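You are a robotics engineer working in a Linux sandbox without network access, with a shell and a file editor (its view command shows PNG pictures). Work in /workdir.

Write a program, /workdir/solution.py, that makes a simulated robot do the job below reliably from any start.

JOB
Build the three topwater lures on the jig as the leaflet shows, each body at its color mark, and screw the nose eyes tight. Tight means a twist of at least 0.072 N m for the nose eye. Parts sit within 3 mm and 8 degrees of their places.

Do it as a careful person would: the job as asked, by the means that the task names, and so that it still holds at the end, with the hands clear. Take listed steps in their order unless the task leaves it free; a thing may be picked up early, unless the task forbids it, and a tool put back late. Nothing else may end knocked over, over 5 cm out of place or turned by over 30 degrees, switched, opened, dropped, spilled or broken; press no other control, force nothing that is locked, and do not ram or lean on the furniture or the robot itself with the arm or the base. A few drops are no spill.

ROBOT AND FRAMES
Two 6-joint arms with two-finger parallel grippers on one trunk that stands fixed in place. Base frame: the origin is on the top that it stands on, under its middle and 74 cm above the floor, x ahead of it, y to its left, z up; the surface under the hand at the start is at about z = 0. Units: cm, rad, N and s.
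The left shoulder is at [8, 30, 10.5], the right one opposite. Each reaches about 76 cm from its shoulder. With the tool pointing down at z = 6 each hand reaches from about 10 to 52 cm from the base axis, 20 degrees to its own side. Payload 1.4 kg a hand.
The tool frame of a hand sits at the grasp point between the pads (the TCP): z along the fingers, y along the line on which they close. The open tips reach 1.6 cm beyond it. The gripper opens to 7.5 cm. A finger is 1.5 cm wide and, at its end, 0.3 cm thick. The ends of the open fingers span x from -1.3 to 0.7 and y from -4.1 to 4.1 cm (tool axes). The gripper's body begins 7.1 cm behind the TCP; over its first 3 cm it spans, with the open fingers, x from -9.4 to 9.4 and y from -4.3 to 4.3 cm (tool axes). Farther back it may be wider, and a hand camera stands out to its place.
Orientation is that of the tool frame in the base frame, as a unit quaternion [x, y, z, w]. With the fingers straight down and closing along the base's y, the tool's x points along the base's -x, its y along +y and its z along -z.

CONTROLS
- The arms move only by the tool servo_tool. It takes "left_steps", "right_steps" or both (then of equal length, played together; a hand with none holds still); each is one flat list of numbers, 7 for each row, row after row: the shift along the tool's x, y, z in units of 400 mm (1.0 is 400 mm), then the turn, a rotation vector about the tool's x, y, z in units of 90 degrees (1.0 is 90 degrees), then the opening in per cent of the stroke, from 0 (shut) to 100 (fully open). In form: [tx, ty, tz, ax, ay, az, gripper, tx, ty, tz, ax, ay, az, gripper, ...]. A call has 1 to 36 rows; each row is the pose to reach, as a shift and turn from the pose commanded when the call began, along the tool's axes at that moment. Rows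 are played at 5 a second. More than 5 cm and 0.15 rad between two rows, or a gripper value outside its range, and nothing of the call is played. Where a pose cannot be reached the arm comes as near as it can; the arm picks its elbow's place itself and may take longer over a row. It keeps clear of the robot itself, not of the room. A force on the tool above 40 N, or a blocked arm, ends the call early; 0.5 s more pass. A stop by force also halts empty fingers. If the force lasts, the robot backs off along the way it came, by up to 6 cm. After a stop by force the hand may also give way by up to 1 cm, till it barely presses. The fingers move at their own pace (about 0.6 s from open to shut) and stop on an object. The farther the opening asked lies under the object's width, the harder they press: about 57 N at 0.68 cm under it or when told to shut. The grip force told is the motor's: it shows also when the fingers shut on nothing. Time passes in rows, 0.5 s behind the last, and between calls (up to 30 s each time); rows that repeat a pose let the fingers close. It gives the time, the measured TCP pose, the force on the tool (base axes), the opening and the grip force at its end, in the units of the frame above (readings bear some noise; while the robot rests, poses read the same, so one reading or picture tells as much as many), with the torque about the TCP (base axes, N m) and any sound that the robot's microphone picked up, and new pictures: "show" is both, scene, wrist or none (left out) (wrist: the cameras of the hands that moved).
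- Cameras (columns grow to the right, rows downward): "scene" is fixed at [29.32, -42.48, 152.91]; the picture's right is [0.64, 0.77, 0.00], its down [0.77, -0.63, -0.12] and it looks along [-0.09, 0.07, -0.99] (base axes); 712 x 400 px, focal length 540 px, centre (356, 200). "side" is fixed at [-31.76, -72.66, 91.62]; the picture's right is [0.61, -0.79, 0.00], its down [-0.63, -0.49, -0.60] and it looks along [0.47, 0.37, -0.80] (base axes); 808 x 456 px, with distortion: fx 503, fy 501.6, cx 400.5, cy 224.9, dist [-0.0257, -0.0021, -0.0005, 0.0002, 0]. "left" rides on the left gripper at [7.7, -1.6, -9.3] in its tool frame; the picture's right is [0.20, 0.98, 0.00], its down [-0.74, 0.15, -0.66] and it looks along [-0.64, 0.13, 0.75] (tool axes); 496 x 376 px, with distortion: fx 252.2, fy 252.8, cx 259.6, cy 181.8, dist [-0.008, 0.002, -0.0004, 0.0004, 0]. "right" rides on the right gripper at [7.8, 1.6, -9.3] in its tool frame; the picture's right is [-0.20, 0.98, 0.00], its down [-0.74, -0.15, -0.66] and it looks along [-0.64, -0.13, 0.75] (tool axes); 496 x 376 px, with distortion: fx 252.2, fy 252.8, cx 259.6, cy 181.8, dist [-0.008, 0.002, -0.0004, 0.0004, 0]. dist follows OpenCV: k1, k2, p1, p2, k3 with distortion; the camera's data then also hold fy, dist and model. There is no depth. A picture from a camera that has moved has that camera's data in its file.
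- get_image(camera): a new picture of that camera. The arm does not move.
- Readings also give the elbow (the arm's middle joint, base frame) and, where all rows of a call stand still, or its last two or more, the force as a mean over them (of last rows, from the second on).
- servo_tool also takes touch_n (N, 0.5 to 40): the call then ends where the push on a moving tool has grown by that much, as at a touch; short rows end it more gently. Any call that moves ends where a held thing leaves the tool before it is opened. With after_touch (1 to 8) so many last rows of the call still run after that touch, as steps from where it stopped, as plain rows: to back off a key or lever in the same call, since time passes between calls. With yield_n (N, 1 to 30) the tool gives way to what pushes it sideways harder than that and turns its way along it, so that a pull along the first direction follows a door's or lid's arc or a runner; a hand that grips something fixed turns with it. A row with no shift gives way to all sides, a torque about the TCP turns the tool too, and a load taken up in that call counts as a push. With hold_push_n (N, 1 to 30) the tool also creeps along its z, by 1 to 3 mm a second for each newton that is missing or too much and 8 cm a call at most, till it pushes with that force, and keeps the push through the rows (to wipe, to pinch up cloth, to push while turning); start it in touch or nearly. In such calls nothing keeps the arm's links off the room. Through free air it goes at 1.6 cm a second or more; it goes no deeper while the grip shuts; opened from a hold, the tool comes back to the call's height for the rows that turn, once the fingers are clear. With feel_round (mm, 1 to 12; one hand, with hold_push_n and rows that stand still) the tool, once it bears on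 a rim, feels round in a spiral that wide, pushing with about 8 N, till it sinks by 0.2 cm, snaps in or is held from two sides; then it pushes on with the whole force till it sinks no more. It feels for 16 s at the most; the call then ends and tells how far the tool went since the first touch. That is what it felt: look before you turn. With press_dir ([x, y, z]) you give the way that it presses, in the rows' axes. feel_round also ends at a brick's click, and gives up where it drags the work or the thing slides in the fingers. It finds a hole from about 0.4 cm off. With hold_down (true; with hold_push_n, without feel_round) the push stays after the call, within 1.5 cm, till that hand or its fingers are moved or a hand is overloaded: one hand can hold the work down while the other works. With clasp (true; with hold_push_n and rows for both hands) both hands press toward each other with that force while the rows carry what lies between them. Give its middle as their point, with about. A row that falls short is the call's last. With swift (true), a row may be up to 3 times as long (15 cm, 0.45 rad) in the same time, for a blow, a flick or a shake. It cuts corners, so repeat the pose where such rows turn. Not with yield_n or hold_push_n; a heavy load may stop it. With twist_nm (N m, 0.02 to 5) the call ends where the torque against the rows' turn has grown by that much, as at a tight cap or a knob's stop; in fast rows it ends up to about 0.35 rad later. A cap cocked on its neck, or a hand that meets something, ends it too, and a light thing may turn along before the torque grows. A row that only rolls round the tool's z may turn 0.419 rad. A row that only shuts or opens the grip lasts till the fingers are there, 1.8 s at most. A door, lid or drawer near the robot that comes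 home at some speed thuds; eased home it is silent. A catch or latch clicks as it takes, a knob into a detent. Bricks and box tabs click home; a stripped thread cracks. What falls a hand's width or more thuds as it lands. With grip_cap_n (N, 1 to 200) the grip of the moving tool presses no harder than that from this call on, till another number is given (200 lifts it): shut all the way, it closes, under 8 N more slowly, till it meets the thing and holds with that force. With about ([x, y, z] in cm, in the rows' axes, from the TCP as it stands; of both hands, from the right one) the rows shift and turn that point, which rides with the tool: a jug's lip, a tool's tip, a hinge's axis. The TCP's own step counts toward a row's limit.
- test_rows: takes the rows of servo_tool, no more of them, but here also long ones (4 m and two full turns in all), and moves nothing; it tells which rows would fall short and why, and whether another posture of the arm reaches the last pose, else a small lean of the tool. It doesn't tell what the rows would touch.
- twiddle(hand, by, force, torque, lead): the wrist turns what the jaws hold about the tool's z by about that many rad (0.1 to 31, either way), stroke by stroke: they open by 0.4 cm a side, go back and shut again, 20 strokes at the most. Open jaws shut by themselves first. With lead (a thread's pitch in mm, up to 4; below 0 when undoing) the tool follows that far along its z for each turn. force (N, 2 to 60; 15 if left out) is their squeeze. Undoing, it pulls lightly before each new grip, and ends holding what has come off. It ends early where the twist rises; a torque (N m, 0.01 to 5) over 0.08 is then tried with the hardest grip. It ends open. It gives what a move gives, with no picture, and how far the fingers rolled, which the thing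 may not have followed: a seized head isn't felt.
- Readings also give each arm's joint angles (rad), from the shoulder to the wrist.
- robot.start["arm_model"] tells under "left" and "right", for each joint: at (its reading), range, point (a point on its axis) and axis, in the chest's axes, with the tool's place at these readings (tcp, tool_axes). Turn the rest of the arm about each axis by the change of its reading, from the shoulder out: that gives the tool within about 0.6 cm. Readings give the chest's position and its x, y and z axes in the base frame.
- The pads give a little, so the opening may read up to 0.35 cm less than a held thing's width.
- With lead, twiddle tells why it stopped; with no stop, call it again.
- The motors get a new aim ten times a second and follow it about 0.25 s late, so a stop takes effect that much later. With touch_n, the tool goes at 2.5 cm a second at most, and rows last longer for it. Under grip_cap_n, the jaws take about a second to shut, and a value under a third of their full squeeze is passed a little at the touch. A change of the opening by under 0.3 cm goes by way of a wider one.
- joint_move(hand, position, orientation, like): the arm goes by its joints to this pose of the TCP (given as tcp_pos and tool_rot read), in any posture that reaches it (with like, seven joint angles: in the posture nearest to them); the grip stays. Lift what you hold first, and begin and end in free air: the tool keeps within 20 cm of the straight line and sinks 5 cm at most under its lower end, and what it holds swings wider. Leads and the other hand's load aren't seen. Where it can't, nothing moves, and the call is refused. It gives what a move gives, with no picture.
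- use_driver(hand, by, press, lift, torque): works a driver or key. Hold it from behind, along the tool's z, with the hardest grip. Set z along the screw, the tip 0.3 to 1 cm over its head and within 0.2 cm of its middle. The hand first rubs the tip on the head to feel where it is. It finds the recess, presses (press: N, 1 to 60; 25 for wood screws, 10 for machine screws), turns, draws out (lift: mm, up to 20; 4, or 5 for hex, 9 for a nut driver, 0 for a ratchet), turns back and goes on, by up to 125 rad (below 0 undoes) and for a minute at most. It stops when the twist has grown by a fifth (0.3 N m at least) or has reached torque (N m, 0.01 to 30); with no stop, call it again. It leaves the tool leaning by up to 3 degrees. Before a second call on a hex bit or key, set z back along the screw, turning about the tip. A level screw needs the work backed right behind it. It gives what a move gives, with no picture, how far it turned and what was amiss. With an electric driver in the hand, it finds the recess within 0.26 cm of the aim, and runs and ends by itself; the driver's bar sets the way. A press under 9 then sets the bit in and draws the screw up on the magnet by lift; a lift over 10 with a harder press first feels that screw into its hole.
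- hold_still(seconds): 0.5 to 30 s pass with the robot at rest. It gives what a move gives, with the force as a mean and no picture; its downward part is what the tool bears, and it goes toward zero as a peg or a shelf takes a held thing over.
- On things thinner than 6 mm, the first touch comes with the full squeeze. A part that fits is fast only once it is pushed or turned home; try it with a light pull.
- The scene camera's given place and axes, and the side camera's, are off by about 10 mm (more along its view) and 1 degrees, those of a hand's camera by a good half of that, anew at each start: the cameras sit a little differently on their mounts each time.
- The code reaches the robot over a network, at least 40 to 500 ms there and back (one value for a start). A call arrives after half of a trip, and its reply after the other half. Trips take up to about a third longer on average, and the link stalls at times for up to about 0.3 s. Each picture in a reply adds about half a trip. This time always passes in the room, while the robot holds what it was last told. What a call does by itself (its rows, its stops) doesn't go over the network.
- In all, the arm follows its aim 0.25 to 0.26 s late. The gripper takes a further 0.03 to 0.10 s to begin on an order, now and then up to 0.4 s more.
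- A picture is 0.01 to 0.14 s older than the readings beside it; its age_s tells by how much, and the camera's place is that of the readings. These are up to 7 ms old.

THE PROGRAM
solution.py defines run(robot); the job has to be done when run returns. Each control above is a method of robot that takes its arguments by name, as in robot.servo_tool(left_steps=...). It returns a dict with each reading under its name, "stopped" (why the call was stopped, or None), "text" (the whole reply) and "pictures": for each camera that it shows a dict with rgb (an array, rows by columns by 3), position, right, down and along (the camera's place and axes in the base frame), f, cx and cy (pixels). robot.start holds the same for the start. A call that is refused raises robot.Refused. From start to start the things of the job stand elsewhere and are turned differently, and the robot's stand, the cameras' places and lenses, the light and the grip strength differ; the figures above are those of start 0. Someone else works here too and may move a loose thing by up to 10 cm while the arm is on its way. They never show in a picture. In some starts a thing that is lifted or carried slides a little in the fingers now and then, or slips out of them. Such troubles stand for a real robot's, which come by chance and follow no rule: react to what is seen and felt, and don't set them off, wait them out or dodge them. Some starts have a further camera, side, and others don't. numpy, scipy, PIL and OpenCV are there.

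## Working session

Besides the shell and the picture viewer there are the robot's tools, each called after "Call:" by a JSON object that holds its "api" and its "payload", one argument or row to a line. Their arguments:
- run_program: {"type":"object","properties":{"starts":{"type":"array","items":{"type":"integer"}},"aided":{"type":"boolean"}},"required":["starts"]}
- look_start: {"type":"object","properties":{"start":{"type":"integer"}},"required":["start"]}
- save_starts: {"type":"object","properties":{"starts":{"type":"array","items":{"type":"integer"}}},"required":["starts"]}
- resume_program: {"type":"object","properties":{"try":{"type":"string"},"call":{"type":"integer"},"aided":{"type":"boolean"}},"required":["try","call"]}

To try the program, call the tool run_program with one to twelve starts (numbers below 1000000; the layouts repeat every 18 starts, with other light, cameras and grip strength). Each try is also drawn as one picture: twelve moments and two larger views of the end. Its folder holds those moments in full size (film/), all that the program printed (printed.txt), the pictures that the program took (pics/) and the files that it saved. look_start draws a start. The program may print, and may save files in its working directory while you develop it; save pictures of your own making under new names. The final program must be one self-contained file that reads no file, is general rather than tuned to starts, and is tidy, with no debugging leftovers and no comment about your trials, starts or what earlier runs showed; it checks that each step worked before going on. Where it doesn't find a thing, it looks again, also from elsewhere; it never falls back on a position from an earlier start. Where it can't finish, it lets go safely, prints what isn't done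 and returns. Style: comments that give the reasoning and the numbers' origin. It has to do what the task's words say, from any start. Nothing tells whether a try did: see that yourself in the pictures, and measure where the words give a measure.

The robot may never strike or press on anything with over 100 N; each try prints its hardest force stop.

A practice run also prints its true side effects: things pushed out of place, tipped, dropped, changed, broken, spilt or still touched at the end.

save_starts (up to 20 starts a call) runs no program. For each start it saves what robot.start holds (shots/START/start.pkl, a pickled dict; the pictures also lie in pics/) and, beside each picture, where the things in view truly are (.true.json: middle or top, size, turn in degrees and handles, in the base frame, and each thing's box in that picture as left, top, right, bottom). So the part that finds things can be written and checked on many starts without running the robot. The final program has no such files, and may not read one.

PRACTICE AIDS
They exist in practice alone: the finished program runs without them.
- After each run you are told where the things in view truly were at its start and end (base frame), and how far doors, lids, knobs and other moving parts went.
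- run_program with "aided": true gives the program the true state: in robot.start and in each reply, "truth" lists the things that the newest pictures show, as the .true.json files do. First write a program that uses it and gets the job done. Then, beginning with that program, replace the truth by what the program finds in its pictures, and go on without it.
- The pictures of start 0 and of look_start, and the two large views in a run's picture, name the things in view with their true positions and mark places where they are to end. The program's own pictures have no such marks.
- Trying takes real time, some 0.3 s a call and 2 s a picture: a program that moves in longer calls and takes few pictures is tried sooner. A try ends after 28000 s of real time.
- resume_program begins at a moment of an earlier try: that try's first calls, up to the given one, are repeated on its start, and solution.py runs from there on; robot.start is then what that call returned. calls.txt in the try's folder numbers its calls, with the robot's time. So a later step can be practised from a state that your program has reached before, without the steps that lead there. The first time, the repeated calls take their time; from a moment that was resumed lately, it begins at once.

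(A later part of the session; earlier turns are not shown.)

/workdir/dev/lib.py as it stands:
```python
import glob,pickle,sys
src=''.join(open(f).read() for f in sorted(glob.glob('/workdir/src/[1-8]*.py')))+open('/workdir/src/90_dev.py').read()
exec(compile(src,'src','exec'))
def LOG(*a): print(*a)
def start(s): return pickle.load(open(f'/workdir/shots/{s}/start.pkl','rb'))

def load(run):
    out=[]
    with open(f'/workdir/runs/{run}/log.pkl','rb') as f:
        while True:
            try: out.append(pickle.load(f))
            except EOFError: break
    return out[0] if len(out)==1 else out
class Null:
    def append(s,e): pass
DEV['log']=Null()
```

Call:
{"api": "run_program", "payload": {
  "starts": [142,160,178,96,97,98,99,100,101,102,103,104],
  "aided": false
}}

```text
start 142: the program ran to its end; ended at 1142 s after 776 calls; force stops 0; side effects: none; picture: runs/031_start142/film.png
truly, at the start (base frame, cm): lure jig middle [31.1, -32.5, 1.1], turned 135.0 degrees; lure shaft middle [50.1, -63.7, 7.2], turned 134.0 degrees; propeller middle [15.6, -7.6, 3.2], turned 135.0 degrees; red bead middle [25.3, -7.4, 3.3], turned 135.0 degrees; white lure body middle [50.3, -54.5, 4.3], turned 134.0 degrees; red lure head middle [50.5, -45.3, 3.4], turned 134.0 degrees; lure shaft middle [45.6, -59.0, 7.2], turned 134.0 degrees; propeller middle [10.8, -2.8, 3.2], turned 135.0 degrees; red bead middle [20.7, -2.8, 3.3], turned 135.0 degrees; orange lure body middle [45.8, -49.8, 3.8], turned 134.0 degrees; propeller middle [11.1, -12.1, 3.2], turned 135.0 degrees; black lure head middle [59.5, -54.7, 3.4], turned 134.0 degrees; lure shaft middle [41.1, -54.3, 7.2], turned 134.0 degrees; propeller middle [6.3, -7.3, 3.2], turned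 135.0 degrees; red bead middle [16.1, 1.8, 3.3], turned 135.0 degrees; green lure body middle [54.8, -59.2, 4.3], turned 134.0 degrees
truly, at the end (base frame, cm): lure jig middle [31.1, -32.5, 1.1], turned 135.0 degrees; lure shaft middle [36.7, -38.9, 7.5], turned 135.0 degrees; propeller middle [36.8, -38.9, 4.1], turned -39.0 degrees; red bead middle [24.7, -26.9, 5.1], turned 95.0 degrees; white lure body middle [36.8, -39.0, 8.1], turned 144.0 degrees; red lure head middle [36.8, -38.9, 12.0], turned 136.0 degrees; lure shaft middle [30.7, -32.9, 7.5], turned 135.0 degrees; propeller middle [30.8, -33.0, 4.1], turned -41.0 degrees; red bead middle [30.7, -32.9, 5.1], turned 64.0 degrees; orange lure body middle [30.7, -33.0, 7.6], turned 156.0 degrees; propeller middle [24.7, -26.9, 4.1], turned -41.0 degrees; black lure head middle [30.8, -33.0, 12.0], turned 135.0 degrees; lure shaft middle [24.7, -26.9, 7.5], turned 135.0 degrees; propeller middle [30.7, -32.9, 10.0], turned -39.0 degrees; red bead middle [36.7, -38.9, 5.1], turned 46.0 degrees; green lure body middle [24.7, -27.0, 8.1], turned 146.0 degrees
Stopped: the eye is gripped too high or too low. Not done: eye at the green mark, eye at the orange mark, eye at the white mark.

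start 160: the program ran to its end; ended at 1137 s after 556 calls; force stops 0; side effects: none; picture: runs/031_start160/film.png
truly, at the start (base frame, cm): lure jig middle [31.1, -32.5, 1.1], turned 135.0 degrees; lure shaft middle [50.1, -63.7, 7.2], turned 134.0 degrees; propeller middle [15.6, -7.6, 3.2], turned 135.0 degrees; red bead middle [25.3, -7.4, 3.3], turned 135.0 degrees; white lure body middle [50.3, -54.5, 4.3], turned 134.0 degrees; red lure head middle [50.5, -45.3, 3.4], turned 134.0 degrees; lure shaft middle [45.6, -59.0, 7.2], turned 134.0 degrees; propeller middle [10.8, -2.8, 3.2], turned 135.0 degrees; red bead middle [20.7, -2.8, 3.3], turned 135.0 degrees; orange lure body middle [45.8, -49.8, 3.8], turned 134.0 degrees; propeller middle [11.1, -12.1, 3.2], turned 135.0 degrees; black lure head middle [59.5, -54.7, 3.4], turned 134.0 degrees; lure shaft middle [41.1, -54.3, 7.2], turned 134.0 degrees; propeller middle [6.3, -7.3, 3.2], turned 135.0 degrees; red bead middle [16.1, 1.8, 3.3], turned 135.0 degrees; green lure body middle [54.8, -59.2, 4.3], turned 134.0 degrees
truly, at the end (base frame, cm): lure jig middle [31.1, -32.5, 1.1], turned 135.0 degrees; lure shaft middle [36.7, -39.0, 7.5], turned 135.0 degrees; propeller middle [36.7, -39.0, 4.1], turned -47.0 degrees; red bead middle [24.6, -27.0, 5.1], turned 94.0 degrees; white lure body middle [36.7, -39.0, 8.1], turned 140.0 degrees; red lure head middle [36.7, -39.0, 12.0], turned 135.0 degrees; lure shaft middle [30.7, -33.0, 7.5], turned 135.0 degrees; propeller middle [30.7, -33.0, 4.1], turned -46.0 degrees; red bead middle [30.7, -33.0, 5.1], turned 62.0 degrees; orange lure body middle [30.7, -33.1, 7.6], turned 152.0 degrees; propeller middle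 [24.7, -27.0, 4.1], turned -46.0 degrees; black lure head middle [30.7, -33.1, 12.0], turned 134.0 degrees; lure shaft middle [24.7, -27.0, 7.5], turned 135.0 degrees; propeller middle [30.7, -33.1, 10.0], turned -50.0 degrees; red bead middle [36.7, -39.0, 5.1], turned 43.0 degrees; green lure body middle [24.7, -27.0, 8.1], turned 146.0 degrees
The nose eye at the green mark is tight: 0.15 N m after 4.1 turns.
The nose eye at the orange mark is tight: 0.18 N m after 4.1 turns.
The nose eye at the white mark is tight: 0.12 N m after 4.1 turns.
The three lures are built.

start 178: the program ran to its end; ended at 1188 s after 620 calls; force stops 0; side effects: none; picture: runs/031_start178/film.png
truly, at the start (base frame, cm): lure jig middle [31.1, -32.5, 1.1], turned 135.0 degrees; lure shaft middle [50.1, -63.7, 7.2], turned 134.0 degrees; propeller middle [15.6, -7.6, 3.2], turned 135.0 degrees; red bead middle [25.3, -7.4, 3.3], turned 135.0 degrees; white lure body middle [50.3, -54.5, 4.3], turned 134.0 degrees; red lure head middle [50.5, -45.3, 3.4], turned 134.0 degrees; lure shaft middle [45.6, -59.0, 7.2], turned 134.0 degrees; propeller middle [10.8, -2.8, 3.2], turned 135.0 degrees; red bead middle [20.7, -2.8, 3.3], turned 135.0 degrees; orange lure body middle [45.8, -49.8, 3.8], turned 134.0 degrees; propeller middle [11.1, -12.1, 3.2], turned 135.0 degrees; black lure head middle [59.5, -54.7, 3.4], turned 134.0 degrees; lure shaft middle [41.1, -54.3, 7.2], turned 134.0 degrees; propeller middle [6.3, -7.3, 3.2], turned 135.0 degrees; red bead middle [16.1, 1.8, 3.3], turned 135.0 degrees; green lure body middle [54.8, -59.2, 4.3], turned 134.0 degrees
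truly, at the end (base frame, cm): lure jig middle [31.1, -32.5, 1.1], turned 135.0 degrees; lure shaft middle [36.7, -39.0, 7.5], turned 134.0 degrees; propeller middle [36.7, -39.0, 4.1], turned -53.0 degrees; red bead middle [24.6, -26.9, 5.1], turned 98.0 degrees; white lure body middle [36.6, -39.0, 8.1], turned 140.0 degrees; red lure head middle [36.6, -39.0, 12.0], turned 133.0 degrees; lure shaft middle [30.7, -33.0, 7.5], turned 134.0 degrees; propeller middle [30.7, -33.0, 4.1], turned -44.0 degrees; red bead middle [30.7, -33.0, 5.1], turned 61.0 degrees; orange lure body middle [30.7, -33.0, 7.6], turned 152.0 degrees; propeller middle [24.7, -26.9, 4.1], turned -46.0 degrees; black lure head middle [30.7, -33.0, 12.0], turned 133.0 degrees; lure shaft middle [24.7, -26.9, 7.5], turned 134.0 degrees; propeller middle [30.7, -33.0, 10.0], turned -46.0 degrees; red bead middle [36.7, -39.0, 5.1], turned 40.0 degrees; green lure body middle [24.6, -27.0, 8.1], turned 168.0 degrees
The nose eye at the green mark is tight: 0.14 N m after 4.1 turns.
The nose eye at the orange mark is tight: 0.12 N m after 4.1 turns.
The nose eye at the white mark is tight: 0.13 N m after 4.1 turns.
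The three lures are built.

start 96: the program ran to its end; ended at 1049 s after 527 calls; force stops 0; side effects: none; picture: runs/031_start96/film.png
truly, at the start (base frame, cm): lure jig middle [21.0, -35.0, 1.1], turned -90.0 degrees; lure shaft middle [30.3, -1.0, 7.2], turned -84.0 degrees; propeller middle [28.5, -63.9, 3.2], turned -108.0 degrees; red bead middle [23.9, -55.3, 3.3], turned -108.0 degrees; white lure body middle [24.5, -8.2, 4.3], turned -84.0 degrees; red lure head middle [18.8, -15.4, 3.4], turned -84.0 degrees; lure shaft middle [31.0, -7.5, 7.2], turned -84.0 degrees; propeller middle [26.4, -70.3, 3.2], turned -108.0 degrees; red bead middle [21.9, -61.5, 3.3], turned -108.0 degrees; orange lure body middle [25.2, -14.7, 3.8], turned -84.0 degrees; propeller middle [34.5, -65.8, 3.2], turned -108.0 degrees; black lure head middle [17.3, -2.5, 3.4], turned -84.0 degrees; lure shaft middle [31.7, -14.0, 7.2], turned -84.0 degrees; propeller middle [32.4, -72.3, 3.2], turned -108.0 degrees; red bead middle [19.9, -67.7, 3.3], turned -108.0 degrees; green lure body middle [23.8, -1.8, 4.3], turned -84.0 degrees
truly, at the end (base frame, cm): lure jig middle [21.0, -35.0, 1.1], turned -90.0 degrees; lure shaft middle [21.6, -26.5, 7.5], turned -90.0 degrees; propeller middle [21.6, -26.4, 4.1], turned 90.0 degrees; red bead middle [21.6, -43.4, 5.1], turned -125.0 degrees; white lure body middle [21.6, -26.5, 8.1], turned -122.0 degrees; red lure head middle [21.6, -26.5, 12.0], turned -90.0 degrees; lure shaft middle [21.6, -35.0, 7.5], turned -90.0 degrees; propeller middle [21.5, -35.0, 10.0], turned -85.0 degrees; red bead middle [21.5, -34.9, 5.1], turned -58.0 degrees; orange lure body middle [21.5, -35.0, 7.6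], turned -130.0 degrees; propeller middle [21.6, -35.0, 4.1], turned -86.0 degrees; black lure head middle [21.5, -35.0, 12.0], turned -87.0 degrees; propeller middle [21.6, -43.5, 4.1], turned -90.0 degrees; red bead middle [21.5, -26.4, 5.1], turned -27.0 degrees; green lure body middle [21.5, -43.5, 8.1], turned 175.0 degrees; yellow lure head middle [21.5, -43.5, 12.0], turned 88.0 degrees
The nose eye at the green mark is tight: 0.12 N m after 4.1 turns.
The nose eye at the orange mark is tight: 0.13 N m after 4.0 turns.
The nose eye at the white mark is tight: 0.17 N m after 4.1 turns.
The three lures are built.

start 97: the program ran to its end; ended at 1217 s after 560 calls; force stops 0; side effects: none; picture: runs/031_start97/film.png
truly, at the start (base frame, cm): lure jig middle [21.0, -35.0, 1.1], turned -90.0 degrees; lure shaft middle [25.9, -3.2, 7.2], turned -94.0 degrees; propeller middle [28.2, -61.4, 3.2], turned -79.0 degrees; red bead middle [20.1, -56.2, 3.3], turned -79.0 degrees; white lure body middle [19.0, -9.3, 4.3], turned -94.0 degrees; red lure head middle [12.1, -15.3, 3.4], turned -94.0 degrees; lure shaft middle [25.5, -9.7, 7.2], turned -94.0 degrees; propeller middle [29.5, -68.1, 3.2], turned -79.0 degrees; red bead middle [21.3, -62.6, 3.3], turned -79.0 degrees; orange lure body middle [18.6, -15.7, 3.8], turned -94.0 degrees; propeller middle [34.4, -60.2, 3.2], turned -79.0 degrees; black lure head middle [12.9, -2.4, 3.4], turned -94.0 degrees; lure shaft middle [25.0, -16.2, 7.2], turned -94.0 degrees; propeller middle [35.7, -66.9, 3.2], turned -79.0 degrees; red bead middle [22.5, -68.9, 3.3], turned -79.0 degrees; green lure body middle [19.4, -2.8, 4.3], turned -94.0 degrees
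truly, at the end (base frame, cm): lure jig middle [21.0, -35.0, 1.1], turned -90.0 degrees; lure shaft middle [21.6, -26.5, 7.5], turned -89.0 degrees; propeller middle [21.5, -26.5, 4.1], turned 92.0 degrees; white lure body middle [21.6, -26.5, 8.1], turned -149.0 degrees; red lure head middle [21.6, -26.5, 12.0], turned -86.0 degrees; lure shaft middle [21.6, -35.0, 7.5], turned -92.0 degrees; propeller middle [21.6, -35.0, 4.1], turned -92.0 degrees; orange lure body middle [21.6, -35.0, 7.6], turned -142.0 degrees; propeller middle [21.6, -35.0, 10.0], turned -93.0 degrees; black lure head middle [21.6, -35.0, 12.0], turned -93.0 degrees; lure shaft middle [21.6, -43.5, 7.5], turned -91.0 degrees; propeller middle [21.5, -43.5, 4.1], turned -90.0 degrees; green lure body middle [21.5, -43.5, 8.1], turned 159.0 degrees; yellow lure head middle [21.5, -43.5, 12.0], turned 90.0 degrees; nose eye middle [21.6, -43.5, 14.9], turned -51.0 degrees; nose eye middle [21.6, -35.0, 14.9], turned -42.0 degrees
The nose eye at the green mark is tight: 0.17 N m after 4.1 turns.
The nose eye at the orange mark is tight: 0.21 N m after 4.1 turns.
The nose eye at the white mark is tight: 0.15 N m after 4.1 turns.
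The three lures are built.

start 98: the program ran to its end; ended at 1044 s after 541 calls; force stops 0; side effects: none; picture: runs/031_start98/film.png
truly, at the start (base frame, cm): lure jig middle [26.0, -35.0, 1.1], turned -90.0 degrees; lure shaft middle [28.5, -2.2, 7.2], turned -101.0 degrees; propeller middle [28.2, -66.5, 3.2], turned -72.0 degrees; red bead middle [19.4, -62.4, 3.3], turned -72.0 degrees; white lure body middle [20.8, -7.3, 4.3], turned -101.0 degrees; red lure head middle [13.2, -12.4, 3.4], turned -101.0 degrees; lure shaft middle [27.2, -8.6, 7.2], turned -101.0 degrees; propeller middle [30.3, -73.0, 3.2], turned -72.0 degrees; red bead middle [21.5, -68.5, 3.3], turned -72.0 degrees; orange lure body middle [19.5, -13.7, 3.8], turned -101.0 degrees; propeller middle [34.2, -64.5, 3.2], turned -72.0 degrees; black lure head middle [15.7, 0.3, 3.4], turned -101.0 degrees; lure shaft middle [25.9, -15.0, 7.2], turned -101.0 degrees; propeller middle [36.3, -71.0, 3.2], turned -72.0 degrees; red bead middle [23.5, -74.7, 3.3], turned -72.0 degrees; green lure body middle [22.1, -0.9, 4.3], turned -101.0 degrees
truly, at the end (base frame, cm): lure jig middle [26.0, -35.0, 1.1], turned -90.0 degrees; lure shaft middle [26.6, -26.5, 7.5], turned -90.0 degrees; propeller middle [26.5, -26.4, 4.1], turned 96.0 degrees; red bead middle [26.6, -43.4, 5.1], turned -37.0 degrees; white lure body middle [26.5, -26.4, 8.1], turned -149.0 degrees; red lure head middle [26.5, -26.4, 12.0], turned -87.0 degrees; lure shaft middle [26.6, -35.0, 7.5], turned -90.0 degrees; propeller middle [26.5, -35.0, 4.1], turned -89.0 degrees; red bead middle [26.6, -34.9, 5.1], turned -11.0 degrees; orange lure body middle [26.5, -35.0, 7.6],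 turned -168.0 degrees; propeller middle [26.5, -35.0, 10.0], turned -91.0 degrees; black lure head middle [26.5, -35.0, 12.0], turned -88.0 degrees; lure shaft middle [26.6, -43.5, 7.5], turned -90.0 degrees; propeller middle [26.6, -43.5, 4.1], turned -88.0 degrees; red bead middle [26.5, -26.5, 5.1], turned 11.0 degrees; green lure body middle [26.6, -43.5, 8.1], turned 174.0 degrees
The nose eye at the green mark is tight: 0.12 N m after 4.1 turns.
The nose eye at the orange mark is tight: 0.17 N m after 4.1 turns.
The nose eye at the white mark is tight: 0.13 N m after 4.1 turns.
The three lures are built.

start 99: the program ran to its end; ended at 1162 s after 524 calls; force stops 0; side effects: none; picture: runs/031_start99/film.png
truly, at the start (base frame, cm): lure jig middle [21.0, -35.0, 1.1], turned -90.0 degrees; lure shaft middle [23.9, -3.0, 7.2], turned -88.0 degrees; propeller middle [17.3, -62.0, 3.2], turned -110.0 degrees; red bead middle [13.0, -53.3, 3.3], turned -110.0 degrees; white lure body middle [17.6, -9.8, 4.3], turned -88.0 degrees; red lure head middle [11.4, -16.6, 3.4], turned -88.0 degrees; lure shaft middle [24.1, -9.5, 7.2], turned -88.0 degrees; propeller middle [15.0, -68.4, 3.2], turned -110.0 degrees; red bead middle [10.8, -59.4, 3.3], turned -110.0 degrees; orange lure body middle [17.9, -16.3, 3.8], turned -88.0 degrees; propeller middle [23.2, -64.2, 3.2], turned -110.0 degrees; black lure head middle [10.9, -3.6, 3.4], turned -88.0 degrees; propeller middle [20.9, -70.6, 3.2], turned -110.0 degrees; red bead middle [8.6, -65.6, 3.3], turned -110.0 degrees; green lure body middle [17.4, -3.3, 4.3], turned -88.0 degrees; yellow lure head middle [11.1, -10.1, 3.4], turned -88.0 degrees
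truly, at the end (base frame, cm): lure jig middle [21.0, -35.0, 1.1], turned -90.0 degrees; lure shaft middle [21.6, -26.5, 7.5], turned -90.0 degrees; propeller middle [21.5, -26.5, 4.1], turned 90.0 degrees; red bead middle [21.6, -43.4, 5.1], turned -70.0 degrees; white lure body middle [21.6, -26.5, 8.1], turned -150.0 degrees; red lure head middle [21.6, -26.5, 12.0], turned -88.0 degrees; propeller middle [21.6, -35.0, 4.1], turned -89.0 degrees; red bead middle [21.6, -34.9, 5.1], turned -49.0 degrees; propeller middle [21.5, -35.0, 10.0], turned -93.0 degrees; black lure head middle [21.5, -35.0, 12.0], turned -89.0 degrees; propeller middle [21.6, -43.5, 4.1], turned -90.0 degrees; red bead middle [21.6, -26.4, 5.1], turned -16.0 degrees; green lure body middle [21.6, -43.5, 8.1], turned 159.0 degrees; yellow lure head middle [21.6, -43.5, 12.0], turned 89.0 degrees; nose eye middle [21.6, -43.5, 14.9], turned -52.0 degrees; nose eye middle [21.6, -35.0, 14.9], turned -38.0 degrees
The nose eye at the green mark is tight: 0.13 N m after 4.1 turns.
The nose eye at the orange mark is tight: 0.14 N m after 4.1 turns.
The nose eye at the white mark is tight: 0.12 N m after 4.1 turns.
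The three lures are built.

start 100: the program ran to its end; ended at 1059 s after 543 calls; force stops 0; side effects: none; picture: runs/031_start100/film.png
truly, at the start (base frame, cm): lure jig middle [21.0, -35.0, 1.1], turned -90.0 degrees; lure shaft middle [31.9, -1.5, 7.2], turned -82.0 degrees; propeller middle [30.0, -63.3, 3.2], turned -100.0 degrees; red bead middle [24.2, -55.5, 3.3], turned -100.0 degrees; white lure body middle [26.4, -8.9, 4.3], turned -82.0 degrees; red lure head middle [20.9, -16.3, 3.4], turned -82.0 degrees; lure shaft middle [32.8, -8.0, 7.2], turned -82.0 degrees; propeller middle [28.8, -70.0, 3.2], turned -100.0 degrees; red bead middle [23.1, -61.9, 3.3], turned -100.0 degrees; orange lure body middle [27.3, -15.3, 3.8], turned -82.0 degrees; propeller middle [36.2, -64.3, 3.2], turned -100.0 degrees; black lure head middle [19.0, -3.4, 3.4], turned -82.0 degrees; lure shaft middle [33.7, -14.4, 7.2], turned -82.0 degrees; propeller middle [35.0, -71.0, 3.2], turned -100.0 degrees; red bead middle [22.0, -68.3, 3.3], turned -100.0 degrees; green lure body middle [25.4, -2.5, 4.3], turned -82.0 degrees
truly, at the end (base frame, cm): lure jig middle [21.0, -35.0, 1.1], turned -90.0 degrees; lure shaft middle [21.6, -26.5, 7.5], turned -90.0 degrees; propeller middle [21.5, -26.5, 4.1], turned 91.0 degrees; red bead middle [21.6, -43.5, 5.1], turned -126.0 degrees; white lure body middle [21.6, -26.5, 8.1], turned -120.0 degrees; red lure head middle [21.6, -26.5, 12.0], turned -88.0 degrees; lure shaft middle [21.6, -35.0, 7.5], turned -91.0 degrees; propeller middle [21.5, -35.0, 4.1], turned -90.0 degrees; red bead middle [21.6, -35.0, 5.1], turned -60.0 degrees; orange lure body middle [21.6, -35.0, 7.6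], turned -134.0 degrees; propeller middle [21.6, -35.0, 10.0], turned -90.0 degrees; black lure head middle [21.6, -35.0, 12.0], turned -88.0 degrees; lure shaft middle [21.6, -43.5, 7.5], turned -91.0 degrees; propeller middle [21.6, -43.6, 4.1], turned -96.0 degrees; red bead middle [21.5, -26.6, 5.1], turned -17.0 degrees; green lure body middle [21.6, -43.6, 8.1], turned 174.0 degrees
The nose eye at the green mark is tight: 0.12 N m after 4.1 turns.
The nose eye at the orange mark is tight: 0.17 N m after 4.1 turns.
The nose eye at the white mark is tight: 0.14 N m after 4.1 turns.
The three lures are built.

start 101: the program ran to its end; ended at 1305 s after 554 calls; force stops 0; side effects: none; picture: runs/031_start101/film.png
truly, at the start (base frame, cm): lure jig middle [21.0, -35.0, 1.1], turned -90.0 degrees; lure shaft middle [30.3, -1.9, 7.2], turned -100.0 degrees; propeller middle [27.5, -65.3, 3.2], turned -97.0 degrees; red bead middle [21.4, -57.8, 3.3], turned -97.0 degrees; white lure body middle [22.8, -7.2, 4.3], turned -100.0 degrees; red lure head middle [15.3, -12.5, 3.4], turned -100.0 degrees; lure shaft middle [29.2, -8.3, 7.2], turned -100.0 degrees; propeller middle [26.7, -72.1, 3.2], turned -97.0 degrees; red bead middle [20.6, -64.2, 3.3], turned -97.0 degrees; orange lure body middle [21.7, -13.6, 3.8], turned -100.0 degrees; propeller middle [33.8, -66.1, 3.2], turned -97.0 degrees; black lure head middle [17.5, 0.3, 3.4], turned -100.0 degrees; lure shaft middle [28.1, -14.7, 7.2], turned -100.0 degrees; propeller middle [32.9, -72.9, 3.2], turned -97.0 degrees; red bead middle [19.8, -70.7, 3.3], turned -97.0 degrees; green lure body middle [23.9, -0.8, 4.3], turned -100.0 degrees
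truly, at the end (base frame, cm): lure jig middle [21.0, -35.0, 1.1], turned -90.0 degrees; lure shaft middle [21.6, -26.5, 7.5], turned -90.0 degrees; propeller middle [21.5, -26.5, 4.1], turned 91.0 degrees; white lure body middle [21.5, -26.5, 8.1], turned -140.0 degrees; red lure head middle [21.5, -26.5, 12.0], turned -86.0 degrees; lure shaft middle [21.6, -35.0, 7.5], turned -91.0 degrees; propeller middle [21.6, -35.0, 4.1], turned -89.0 degrees; orange lure body middle [21.6, -34.9, 7.6], turned -172.0 degrees; propeller middle [21.6, -34.9, 10.0], turned -89.0 degrees; black lure head middle [21.6, -34.9, 12.0], turned -89.0 degrees; lure shaft middle [21.6, -43.5, 7.5], turned -91.0 degrees; propeller middle [21.6, -43.5, 4.1], turned -92.0 degrees; green lure body middle [21.6, -43.4, 8.1], turned 161.0 degrees; yellow lure head middle [21.6, -43.4, 12.0], turned 92.0 degrees; nose eye middle [21.6, -43.5, 14.9], turned -61.0 degrees; nose eye middle [21.6, -35.0, 14.9], turned -40.0 degrees
The nose eye at the green mark is tight: 0.16 N m after 4.1 turns.
The nose eye at the orange mark is tight: 0.15 N m after 4.1 turns.
The nose eye at the white mark is tight: 0.12 N m after 4.1 turns.
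The three lures are built.

start 102: the program ran to its end; ended at 1213 s after 544 calls; force stops 0; side effects: none; picture: runs/031_start102/film.png
truly, at the start (base frame, cm): lure jig middle [21.0, -35.0, 1.1], turned -90.0 degrees; lure shaft middle [33.3, -1.9, 7.2], turned -95.0 degrees; propeller middle [31.1, -63.4, 3.2], turned -70.0 degrees; red bead middle [22.3, -59.5, 3.3], turned -70.0 degrees; white lure body middle [26.2, -7.7, 4.3], turned -95.0 degrees; red lure head middle [19.2, -13.6, 3.4], turned -95.0 degrees; lure shaft middle [32.7, -8.3, 7.2], turned -95.0 degrees; propeller middle [33.4, -69.8, 3.2], turned -70.0 degrees; red bead middle [24.4, -65.6, 3.3], turned -70.0 degrees; orange lure body middle [25.6, -14.2, 3.8], turned -95.0 degrees; propeller middle [37.0, -61.3, 3.2], turned -70.0 degrees; black lure head middle [20.3, -0.7, 3.4], turned -95.0 degrees; lure shaft middle [32.1, -14.8, 7.2], turned -95.0 degrees; propeller middle [39.3, -67.7, 3.2], turned -70.0 degrees; red bead middle [26.6, -71.7, 3.3], turned -70.0 degrees; green lure body middle [26.8, -1.3, 4.3], turned -95.0 degrees
truly, at the end (base frame, cm): lure jig middle [21.0, -35.0, 1.1], turned -90.0 degrees; lure shaft middle [21.6, -26.5, 7.5], turned -91.0 degrees; propeller middle [21.6, -26.5, 4.1], turned 87.0 degrees; red bead middle [21.6, -43.4, 5.1], turned -51.0 degrees; white lure body middle [21.6, -26.6, 8.1], turned -132.0 degrees; red lure head middle [21.6, -26.6, 12.0], turned -89.0 degrees; lure shaft middle [21.6, -35.0, 7.5], turned -91.0 degrees; propeller middle [21.6, -35.0, 4.1], turned -89.0 degrees; red bead middle [21.6, -35.0, 5.1], turned -20.0 degrees; orange lure body middle [21.6, -35.0, 7.6], turned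 -135.0 degrees; propeller middle [21.6, -35.0, 10.0], turned -90.0 degrees; black lure head middle [21.6, -35.0, 12.0], turned -90.0 degrees; lure shaft middle [21.6, -43.5, 7.5], turned -89.0 degrees; propeller middle [21.6, -43.4, 4.1], turned -88.0 degrees; red bead middle [21.6, -26.5, 5.1], turned -8.0 degrees; green lure body middle [21.6, -43.5, 8.1], turned 162.0 degrees
The nose eye at the green mark is tight: 0.14 N m after 4.0 turns.
The nose eye at the orange mark is tight: 0.18 N m after 4.1 turns.
The nose eye at the white mark is tight: 0.16 N m after 4.1 turns.
The three lures are built.

start 103: the program ran to its end; ended at 1082 s after 548 calls; force stops 0; side effects: none; picture: runs/031_start103/film.png
truly, at the start (base frame, cm): lure jig middle [26.0, -35.0, 1.1], turned -90.0 degrees; lure shaft middle [26.4, -1.1, 7.2], turned -79.0 degrees; propeller middle [22.4, -64.0, 3.2], turned -84.0 degrees; red bead middle [14.7, -58.0, 3.3], turned -84.0 degrees; white lure body middle [21.3, -8.8, 4.3], turned -79.0 degrees; red lure head middle [16.3, -16.4, 3.4], turned -79.0 degrees; lure shaft middle [27.7, -7.5, 7.2], turned -79.0 degrees; propeller middle [23.0, -70.7, 3.2], turned -84.0 degrees; red bead middle [15.4, -64.5, 3.3], turned -84.0 degrees; orange lure body middle [22.6, -15.1, 3.8], turned -79.0 degrees; propeller middle [28.6, -63.4, 3.2], turned -84.0 degrees; black lure head middle [13.7, -3.7, 3.4], turned -79.0 degrees; lure shaft middle [29.0, -13.8, 7.2], turned -79.0 degrees; propeller middle [29.3, -70.1, 3.2], turned -84.0 degrees; red bead middle [16.0, -70.9, 3.3], turned -84.0 degrees; green lure body middle [20.0, -2.4, 4.3], turned -79.0 degrees
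truly, at the end (base frame, cm): lure jig middle [26.0, -35.0, 1.1], turned -90.0 degrees; lure shaft middle [26.6, -26.5, 7.5], turned -91.0 degrees; propeller middle [26.6, -26.5, 4.1], turned 88.0 degrees; red bead middle [26.6, -43.5, 5.1], turned -45.0 degrees; white lure body middle [26.5, -26.5, 8.1], turned -123.0 degrees; red lure head middle [26.5, -26.5, 12.0], turned -92.0 degrees; lure shaft middle [26.6, -35.0, 7.5], turned -90.0 degrees; propeller middle [26.5, -35.0, 4.1], turned -87.0 degrees; red bead middle [26.5, -35.0, 5.1], turned -20.0 degrees; orange lure body middle [26.6, -35.1, 7.6], turned -118.0 degrees; propeller middle [26.6, -35.1, 10.0], turned -87.0 degrees; black lure head middle [26.6, -35.1, 12.0], turned -86.0 degrees; propeller middle [26.6, -43.6, 4.1], turned -96.0 degrees; red bead middle [26.6, -26.5, 5.1], turned -10.0 degrees; green lure body middle [26.6, -43.6, 8.1], turned -173.0 degrees; yellow lure head middle [26.6, -43.6, 12.0], turned 89.0 degrees
The nose eye at the green mark is tight: 0.16 N m after 4.1 turns.
The nose eye at the orange mark is tight: 0.16 N m after 4.1 turns.
The nose eye at the white mark is tight: 0.16 N m after 4.1 turns.
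The three lures are built.

start 104: the program ran to its end; ended at 1070 s after 572 calls; force stops 0; side effects: none; picture: runs/031_start104/film.png
truly, at the start (base frame, cm): lure jig middle [21.0, -35.0, 1.1], turned -90.0 degrees; lure shaft middle [26.6, -3.6, 7.2], turned -92.0 degrees; propeller middle [33.7, -63.1, 3.2], turned -107.0 degrees; red bead middle [28.9, -54.7, 3.3], turned -107.0 degrees; white lure body middle [19.9, -9.8, 4.3], turned -92.0 degrees; red lure head middle [13.1, -16.0, 3.4], turned -92.0 degrees; lure shaft middle [26.4, -10.1, 7.2], turned -92.0 degrees; propeller middle [31.7, -69.6, 3.2], turned -107.0 degrees; red bead middle [27.0, -60.9, 3.3], turned -107.0 degrees; orange lure body middle [19.6, -16.3, 3.8], turned -92.0 degrees; propeller middle [39.7, -64.9, 3.2], turned -107.0 degrees; black lure head middle [13.6, -3.1, 3.4], turned -92.0 degrees; lure shaft middle [26.1, -16.6, 7.2], turned -92.0 degrees; propeller middle [37.7, -71.5, 3.2], turned -107.0 degrees; red bead middle [25.2, -67.1, 3.3], turned -107.0 degrees; green lure body middle [20.1, -3.3, 4.3], turned -92.0 degrees
truly, at the end (base frame, cm): lure jig middle [21.0, -35.0, 1.1], turned -90.0 degrees; lure shaft middle [21.6, -26.5, 7.5], turned -90.0 degrees; propeller middle [21.5, -26.5, 4.1], turned 87.0 degrees; red bead middle [21.6, -43.5, 5.1], turned -78.0 degrees; white lure body middle [21.5, -26.6, 8.1], turned -142.0 degrees; red lure head middle [21.5, -26.5, 12.0], turned -90.0 degrees; lure shaft middle [21.6, -35.0, 7.5], turned -90.0 degrees; propeller middle [21.5, -35.0, 10.0], turned -88.0 degrees; red bead middle [21.5, -35.0, 5.1], turned -75.0 degrees; orange lure body middle [21.5, -35.0, 7.6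], turned -139.0 degrees; propeller middle [21.5, -35.0, 4.1], turned -88.0 degrees; black lure head middle [21.5, -35.0, 12.0], turned -88.0 degrees; lure shaft middle [21.6, -43.5, 7.5], turned -90.0 degrees; propeller middle [21.6, -43.5, 4.1], turned -90.0 degrees; red bead middle [21.5, -26.5, 5.1], turned -30.0 degrees; green lure body middle [21.6, -43.5, 8.1], turned 156.0 degrees
The nose eye at the green mark is tight: 0.15 N m after 4.1 turns.
The nose eye at the orange mark is tight: 0.16 N m after 4.1 turns.
The nose eye at the white mark is tight: 0.13 N m after 4.1 turns.
The three lures are built.
```

```bash
cd /workdir; ls runs/031_start142 runs/031_start142/pics | tail -30; wc -l runs/031_start142/calls.txt; tail -190 runs/031_start142/calls.txt | cut -c1-260 | head -60; cat dev/snap.py; cat src/90_dev.py
```

```text
803_right.json
803_right.png
805_right.json
805_right.png
808_right.json
808_right.png
809_right.json
809_right.png
810_right.json
810_right.png
811_right.json
811_right.png
814_right.json
814_right.png
815_right.json
815_right.png
816_right.json
816_right.png
817_right.json
817_right.png
820_right.json
820_right.png
821_right.json
821_right.png
822_right.json
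822_right.png
823_right.json
823_right.png
827_right.json
827_right.png
776 runs/031_start142/calls.txt
587 883.5 s servo_tool
588 884.3 s servo_tool
589 885.1 s servo_tool
590 886.0 s servo_tool
591 886.8 s servo_tool
592 887.8 s servo_tool
593 888.8 s servo_tool
594 889.7 s servo_tool
595 890.5 s servo_tool
596 891.3 s servo_tool
597 892.1 s servo_tool
598 892.9 s servo_tool
599 893.9 s servo_tool
600 895.1 s servo_tool
601 895.9 s servo_tool
602 896.7 s servo_tool
603 897.5 s servo_tool
604 898.3 s servo_tool
605 899.4 s servo_tool
606 900.2 s servo_tool
607 901.2 s servo_tool
608 902.2 s servo_tool
609 903.0 s servo_tool
610 903.9 s servo_tool
611 904.7 s servo_tool
612 905.5 s servo_tool
613 906.3 s servo_tool
614 907.1 s servo_tool
615 908.1 s servo_tool
616 909.2 s servo_tool
617 910.4 s servo_tool
618 911.2 s servo_tool
619 912.0 s servo_tool
620 913.1 s servo_tool
621 913.9 s servo_tool
622 914.9 s servo_tool
623 915.9 s servo_tool
624 917.0 s servo_tool
625 917.8 s servo_tool
626 918.6 s servo_tool
627 919.4 s servo_tool
628 920.2 s servo_tool
629 921.0 s servo_tool
630 922.1 s servo_tool
631 922.9 s servo_tool
632 923.9 s servo_tool
633 925.1 s servo_tool
634 926.0 s servo_tool
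635 927.0 s servo_tool
636 927.8 s servo_tool
637 928.8 s servo_tool
638 929.8 s servo_tool
639 930.6 s servo_tool
640 931.5 s servo_tool
641 932.3 s servo_tool
642 933.1 s servo_tool
643 933.9 s servo_tool
644 934.7 s servo_tool
645 935.8 s servo_tool
646 941.3 s servo_tool
import sys,glob,pickle,copy,os,numpy as np
sys.path.insert(0,'/workdir/dev')
from lib import load
os.chdir('/tmp')
for d in sorted(glob.glob(f'/workdir/runs/{sys.argv[1]}_*')):
    run=d.split('/')[-1];L=load(run);G={};exec(open(d+'/solution.py').read(),G)
    calls=[e for e in L if e[0] not in('draw','held','stand','start')];cases=[]
    class R:
        Refused=KeyError;start=L[0][2];n=0
        def __getattr__(s,k):
            def f(**kw):
                e=calls[s.n];assert e[0]==k;s.n+=1;R.last=e[3] if 'right' in e[3].get('pictures',{}) else getattr(R,'last',None);return e[3]
            return f
    r=R();old=G['Sight'].block
    def block(s,name):
        a=s.arm;c=dict(run=run,n=r.n,name=name,x=s.survey.x.copy(),cov=s.survey.cov.copy(),last=s.survey.last,q=a.q,width=a.width,mount=a.mount,pic=R.last['pictures']['right'],parts=[(p.host,p.place.copy()) for p in s.parts],truth=R.last.get('truth'))
        c['ok']=old(s,name);c['x1']=s.survey.x.copy();cases.append(c);return c['ok']
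    G['Sight'].block=block;G['LOG']=lambda*a:0;G['DEV']['log']=[]
    try:G['run'](r)
    except Exception as e:print(e)
    print(run,r.n,len(calls),len(cases),flush=True);pickle.dump((L[0][2],cases),open(f'/tmp/snap_{run}.pkl','wb'))

import pickle, time
np.set_printoptions(precision=3, suppress=True, linewidth=170)
class Stream:
    def append(s, e):
        with open('log.pkl', 'ab') as f: pickle.dump(e, f)
DEV = dict(n=0, log=Stream(), robot=None, t=0, where={})
def LOG(*a):
    with open('log.txt', 'a') as f: print(f"[{DEV['n']}]", *a, file=f)
def DRAW(picture, T, model, tag):
    DEV['log'].append(('draw', DEV['n'], tag, picture.project(apply(T, model(T)[0][:, 0]))))
class Spy:
    def __init__(s, r):
        s.r = r; s.Refused = r.Refused; DEV['robot'] = s; s.start = dict(r.start)
        s.truth = s.start.get('truth')
        DEV['log'].append(('start', 0, s.start)); LOG('wall', time.strftime('%H:%M:%S'))
    def __getattr__(s, k):
        def f(**kw):
            out = getattr(s.r, k)(**kw)
            DEV['n'] += 1; DEV['log'].append((k, DEV['n'], kw, out)); DEV['t'] = out.get('time', DEV['t'])
            if out.get('pictures') and 'truth' in out: s.truth = out['truth']
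            extra = [l for l in out['text'].split('\n') if not l.startswith(('left_', 'right_', 'chest', 'time', 'right joints allow', 'left joints allow', 'taken'))]
            if extra: LOG(k, extra)
            return out
        return f
def TRUTH(name): return [t for t in DEV['robot'].truth if t['name'] == name]
def seed_from_truth(survey):
    j = TRUTH('lure jig')[0]; a = TRUTH('white lure body')[0]; p = TRUTH('propeller')
    by = np.radians(p[0]['yaw']); B = np.mean([t['centre'] for t in p], 0) + rotm([0, 0, by]) @ [-3.6, -3.65, 0]
    for n, c, y in (('jig', j['centre'], j['yaw']), ('tall', a['centre'], a['yaw']), ('small', B, p[0]['yaw'])):
        survey.reset(n, [c[0], c[1], np.radians(y)], [1, 1, 0.04])

def T_(n): LOG(n, [(t['centre'], t['yaw'], t['tilt']) for t in TRUTH(n)])
def dev_run(robot, main):
    robot = Spy(robot)
    try: main(robot)
    except Exception:
        import traceback; LOG(traceback.format_exc()[-700:])
    LOG('wall', time.strftime('%H:%M:%S'), DEV['t'])
NAME = dict(shaft='shaft', propeller='propeller', bead='bead', body='body', head='head', eye='nose')
def near(name, p):
    c = [t for t in DEV['robot'].truth or [] if name in t['name']]
    return min(c, key=lambda t: norm(np.array(t['centre']) - p)) if c else None
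def HELD(job, part, tag):
    """predicted centre vs truth, both relative to the jig (or the board at the pick)"""
    mid = 5.3 if part.kind == 'shaft' else part.height / 2
    P = apply(job.arm.pose @ part.place, [0, 0, mid]); j = near('jig', P)
    if j and tag not in ('gripped', 'lifted'): P = apply(shift(*j['centre'][:2]) @ spin(np.radians(j['yaw'])) @ inv(job.survey.block('jig')), P)
    t = near(NAME[part.kind], P)
    LOG('held', tag, part.kind, 'w', job.arm.width, t and ((np.array(t['centre']) - P).round(2), 'yaw', round(wrap(t['yaw'] - np.degrees(heading(job.arm.pose @ part.place)), 180)), 'tilt', t['tilt']))
    DEV['log'].append(('held', DEV['n'], tag, part.kind, part.tint, part.height, part.place.copy(), job.arm.mount, job.arm.width, job.arm.pose, job.survey.block('jig')))
def STAND(s, part):
    DEV['log'].append(('stand', DEV['n'], s.parts.index(part), [(p.host, p.place.copy()) for p in s.parts], s.arm.mount, s.arm.width, s.arm.pose, s.survey.x.copy()))
def TRUE(part, job):
    t = near(NAME[part.kind], job.arm.pose[:3, 3])
    return t and (t['centre'], t['tilt'], job.arm.width)
```

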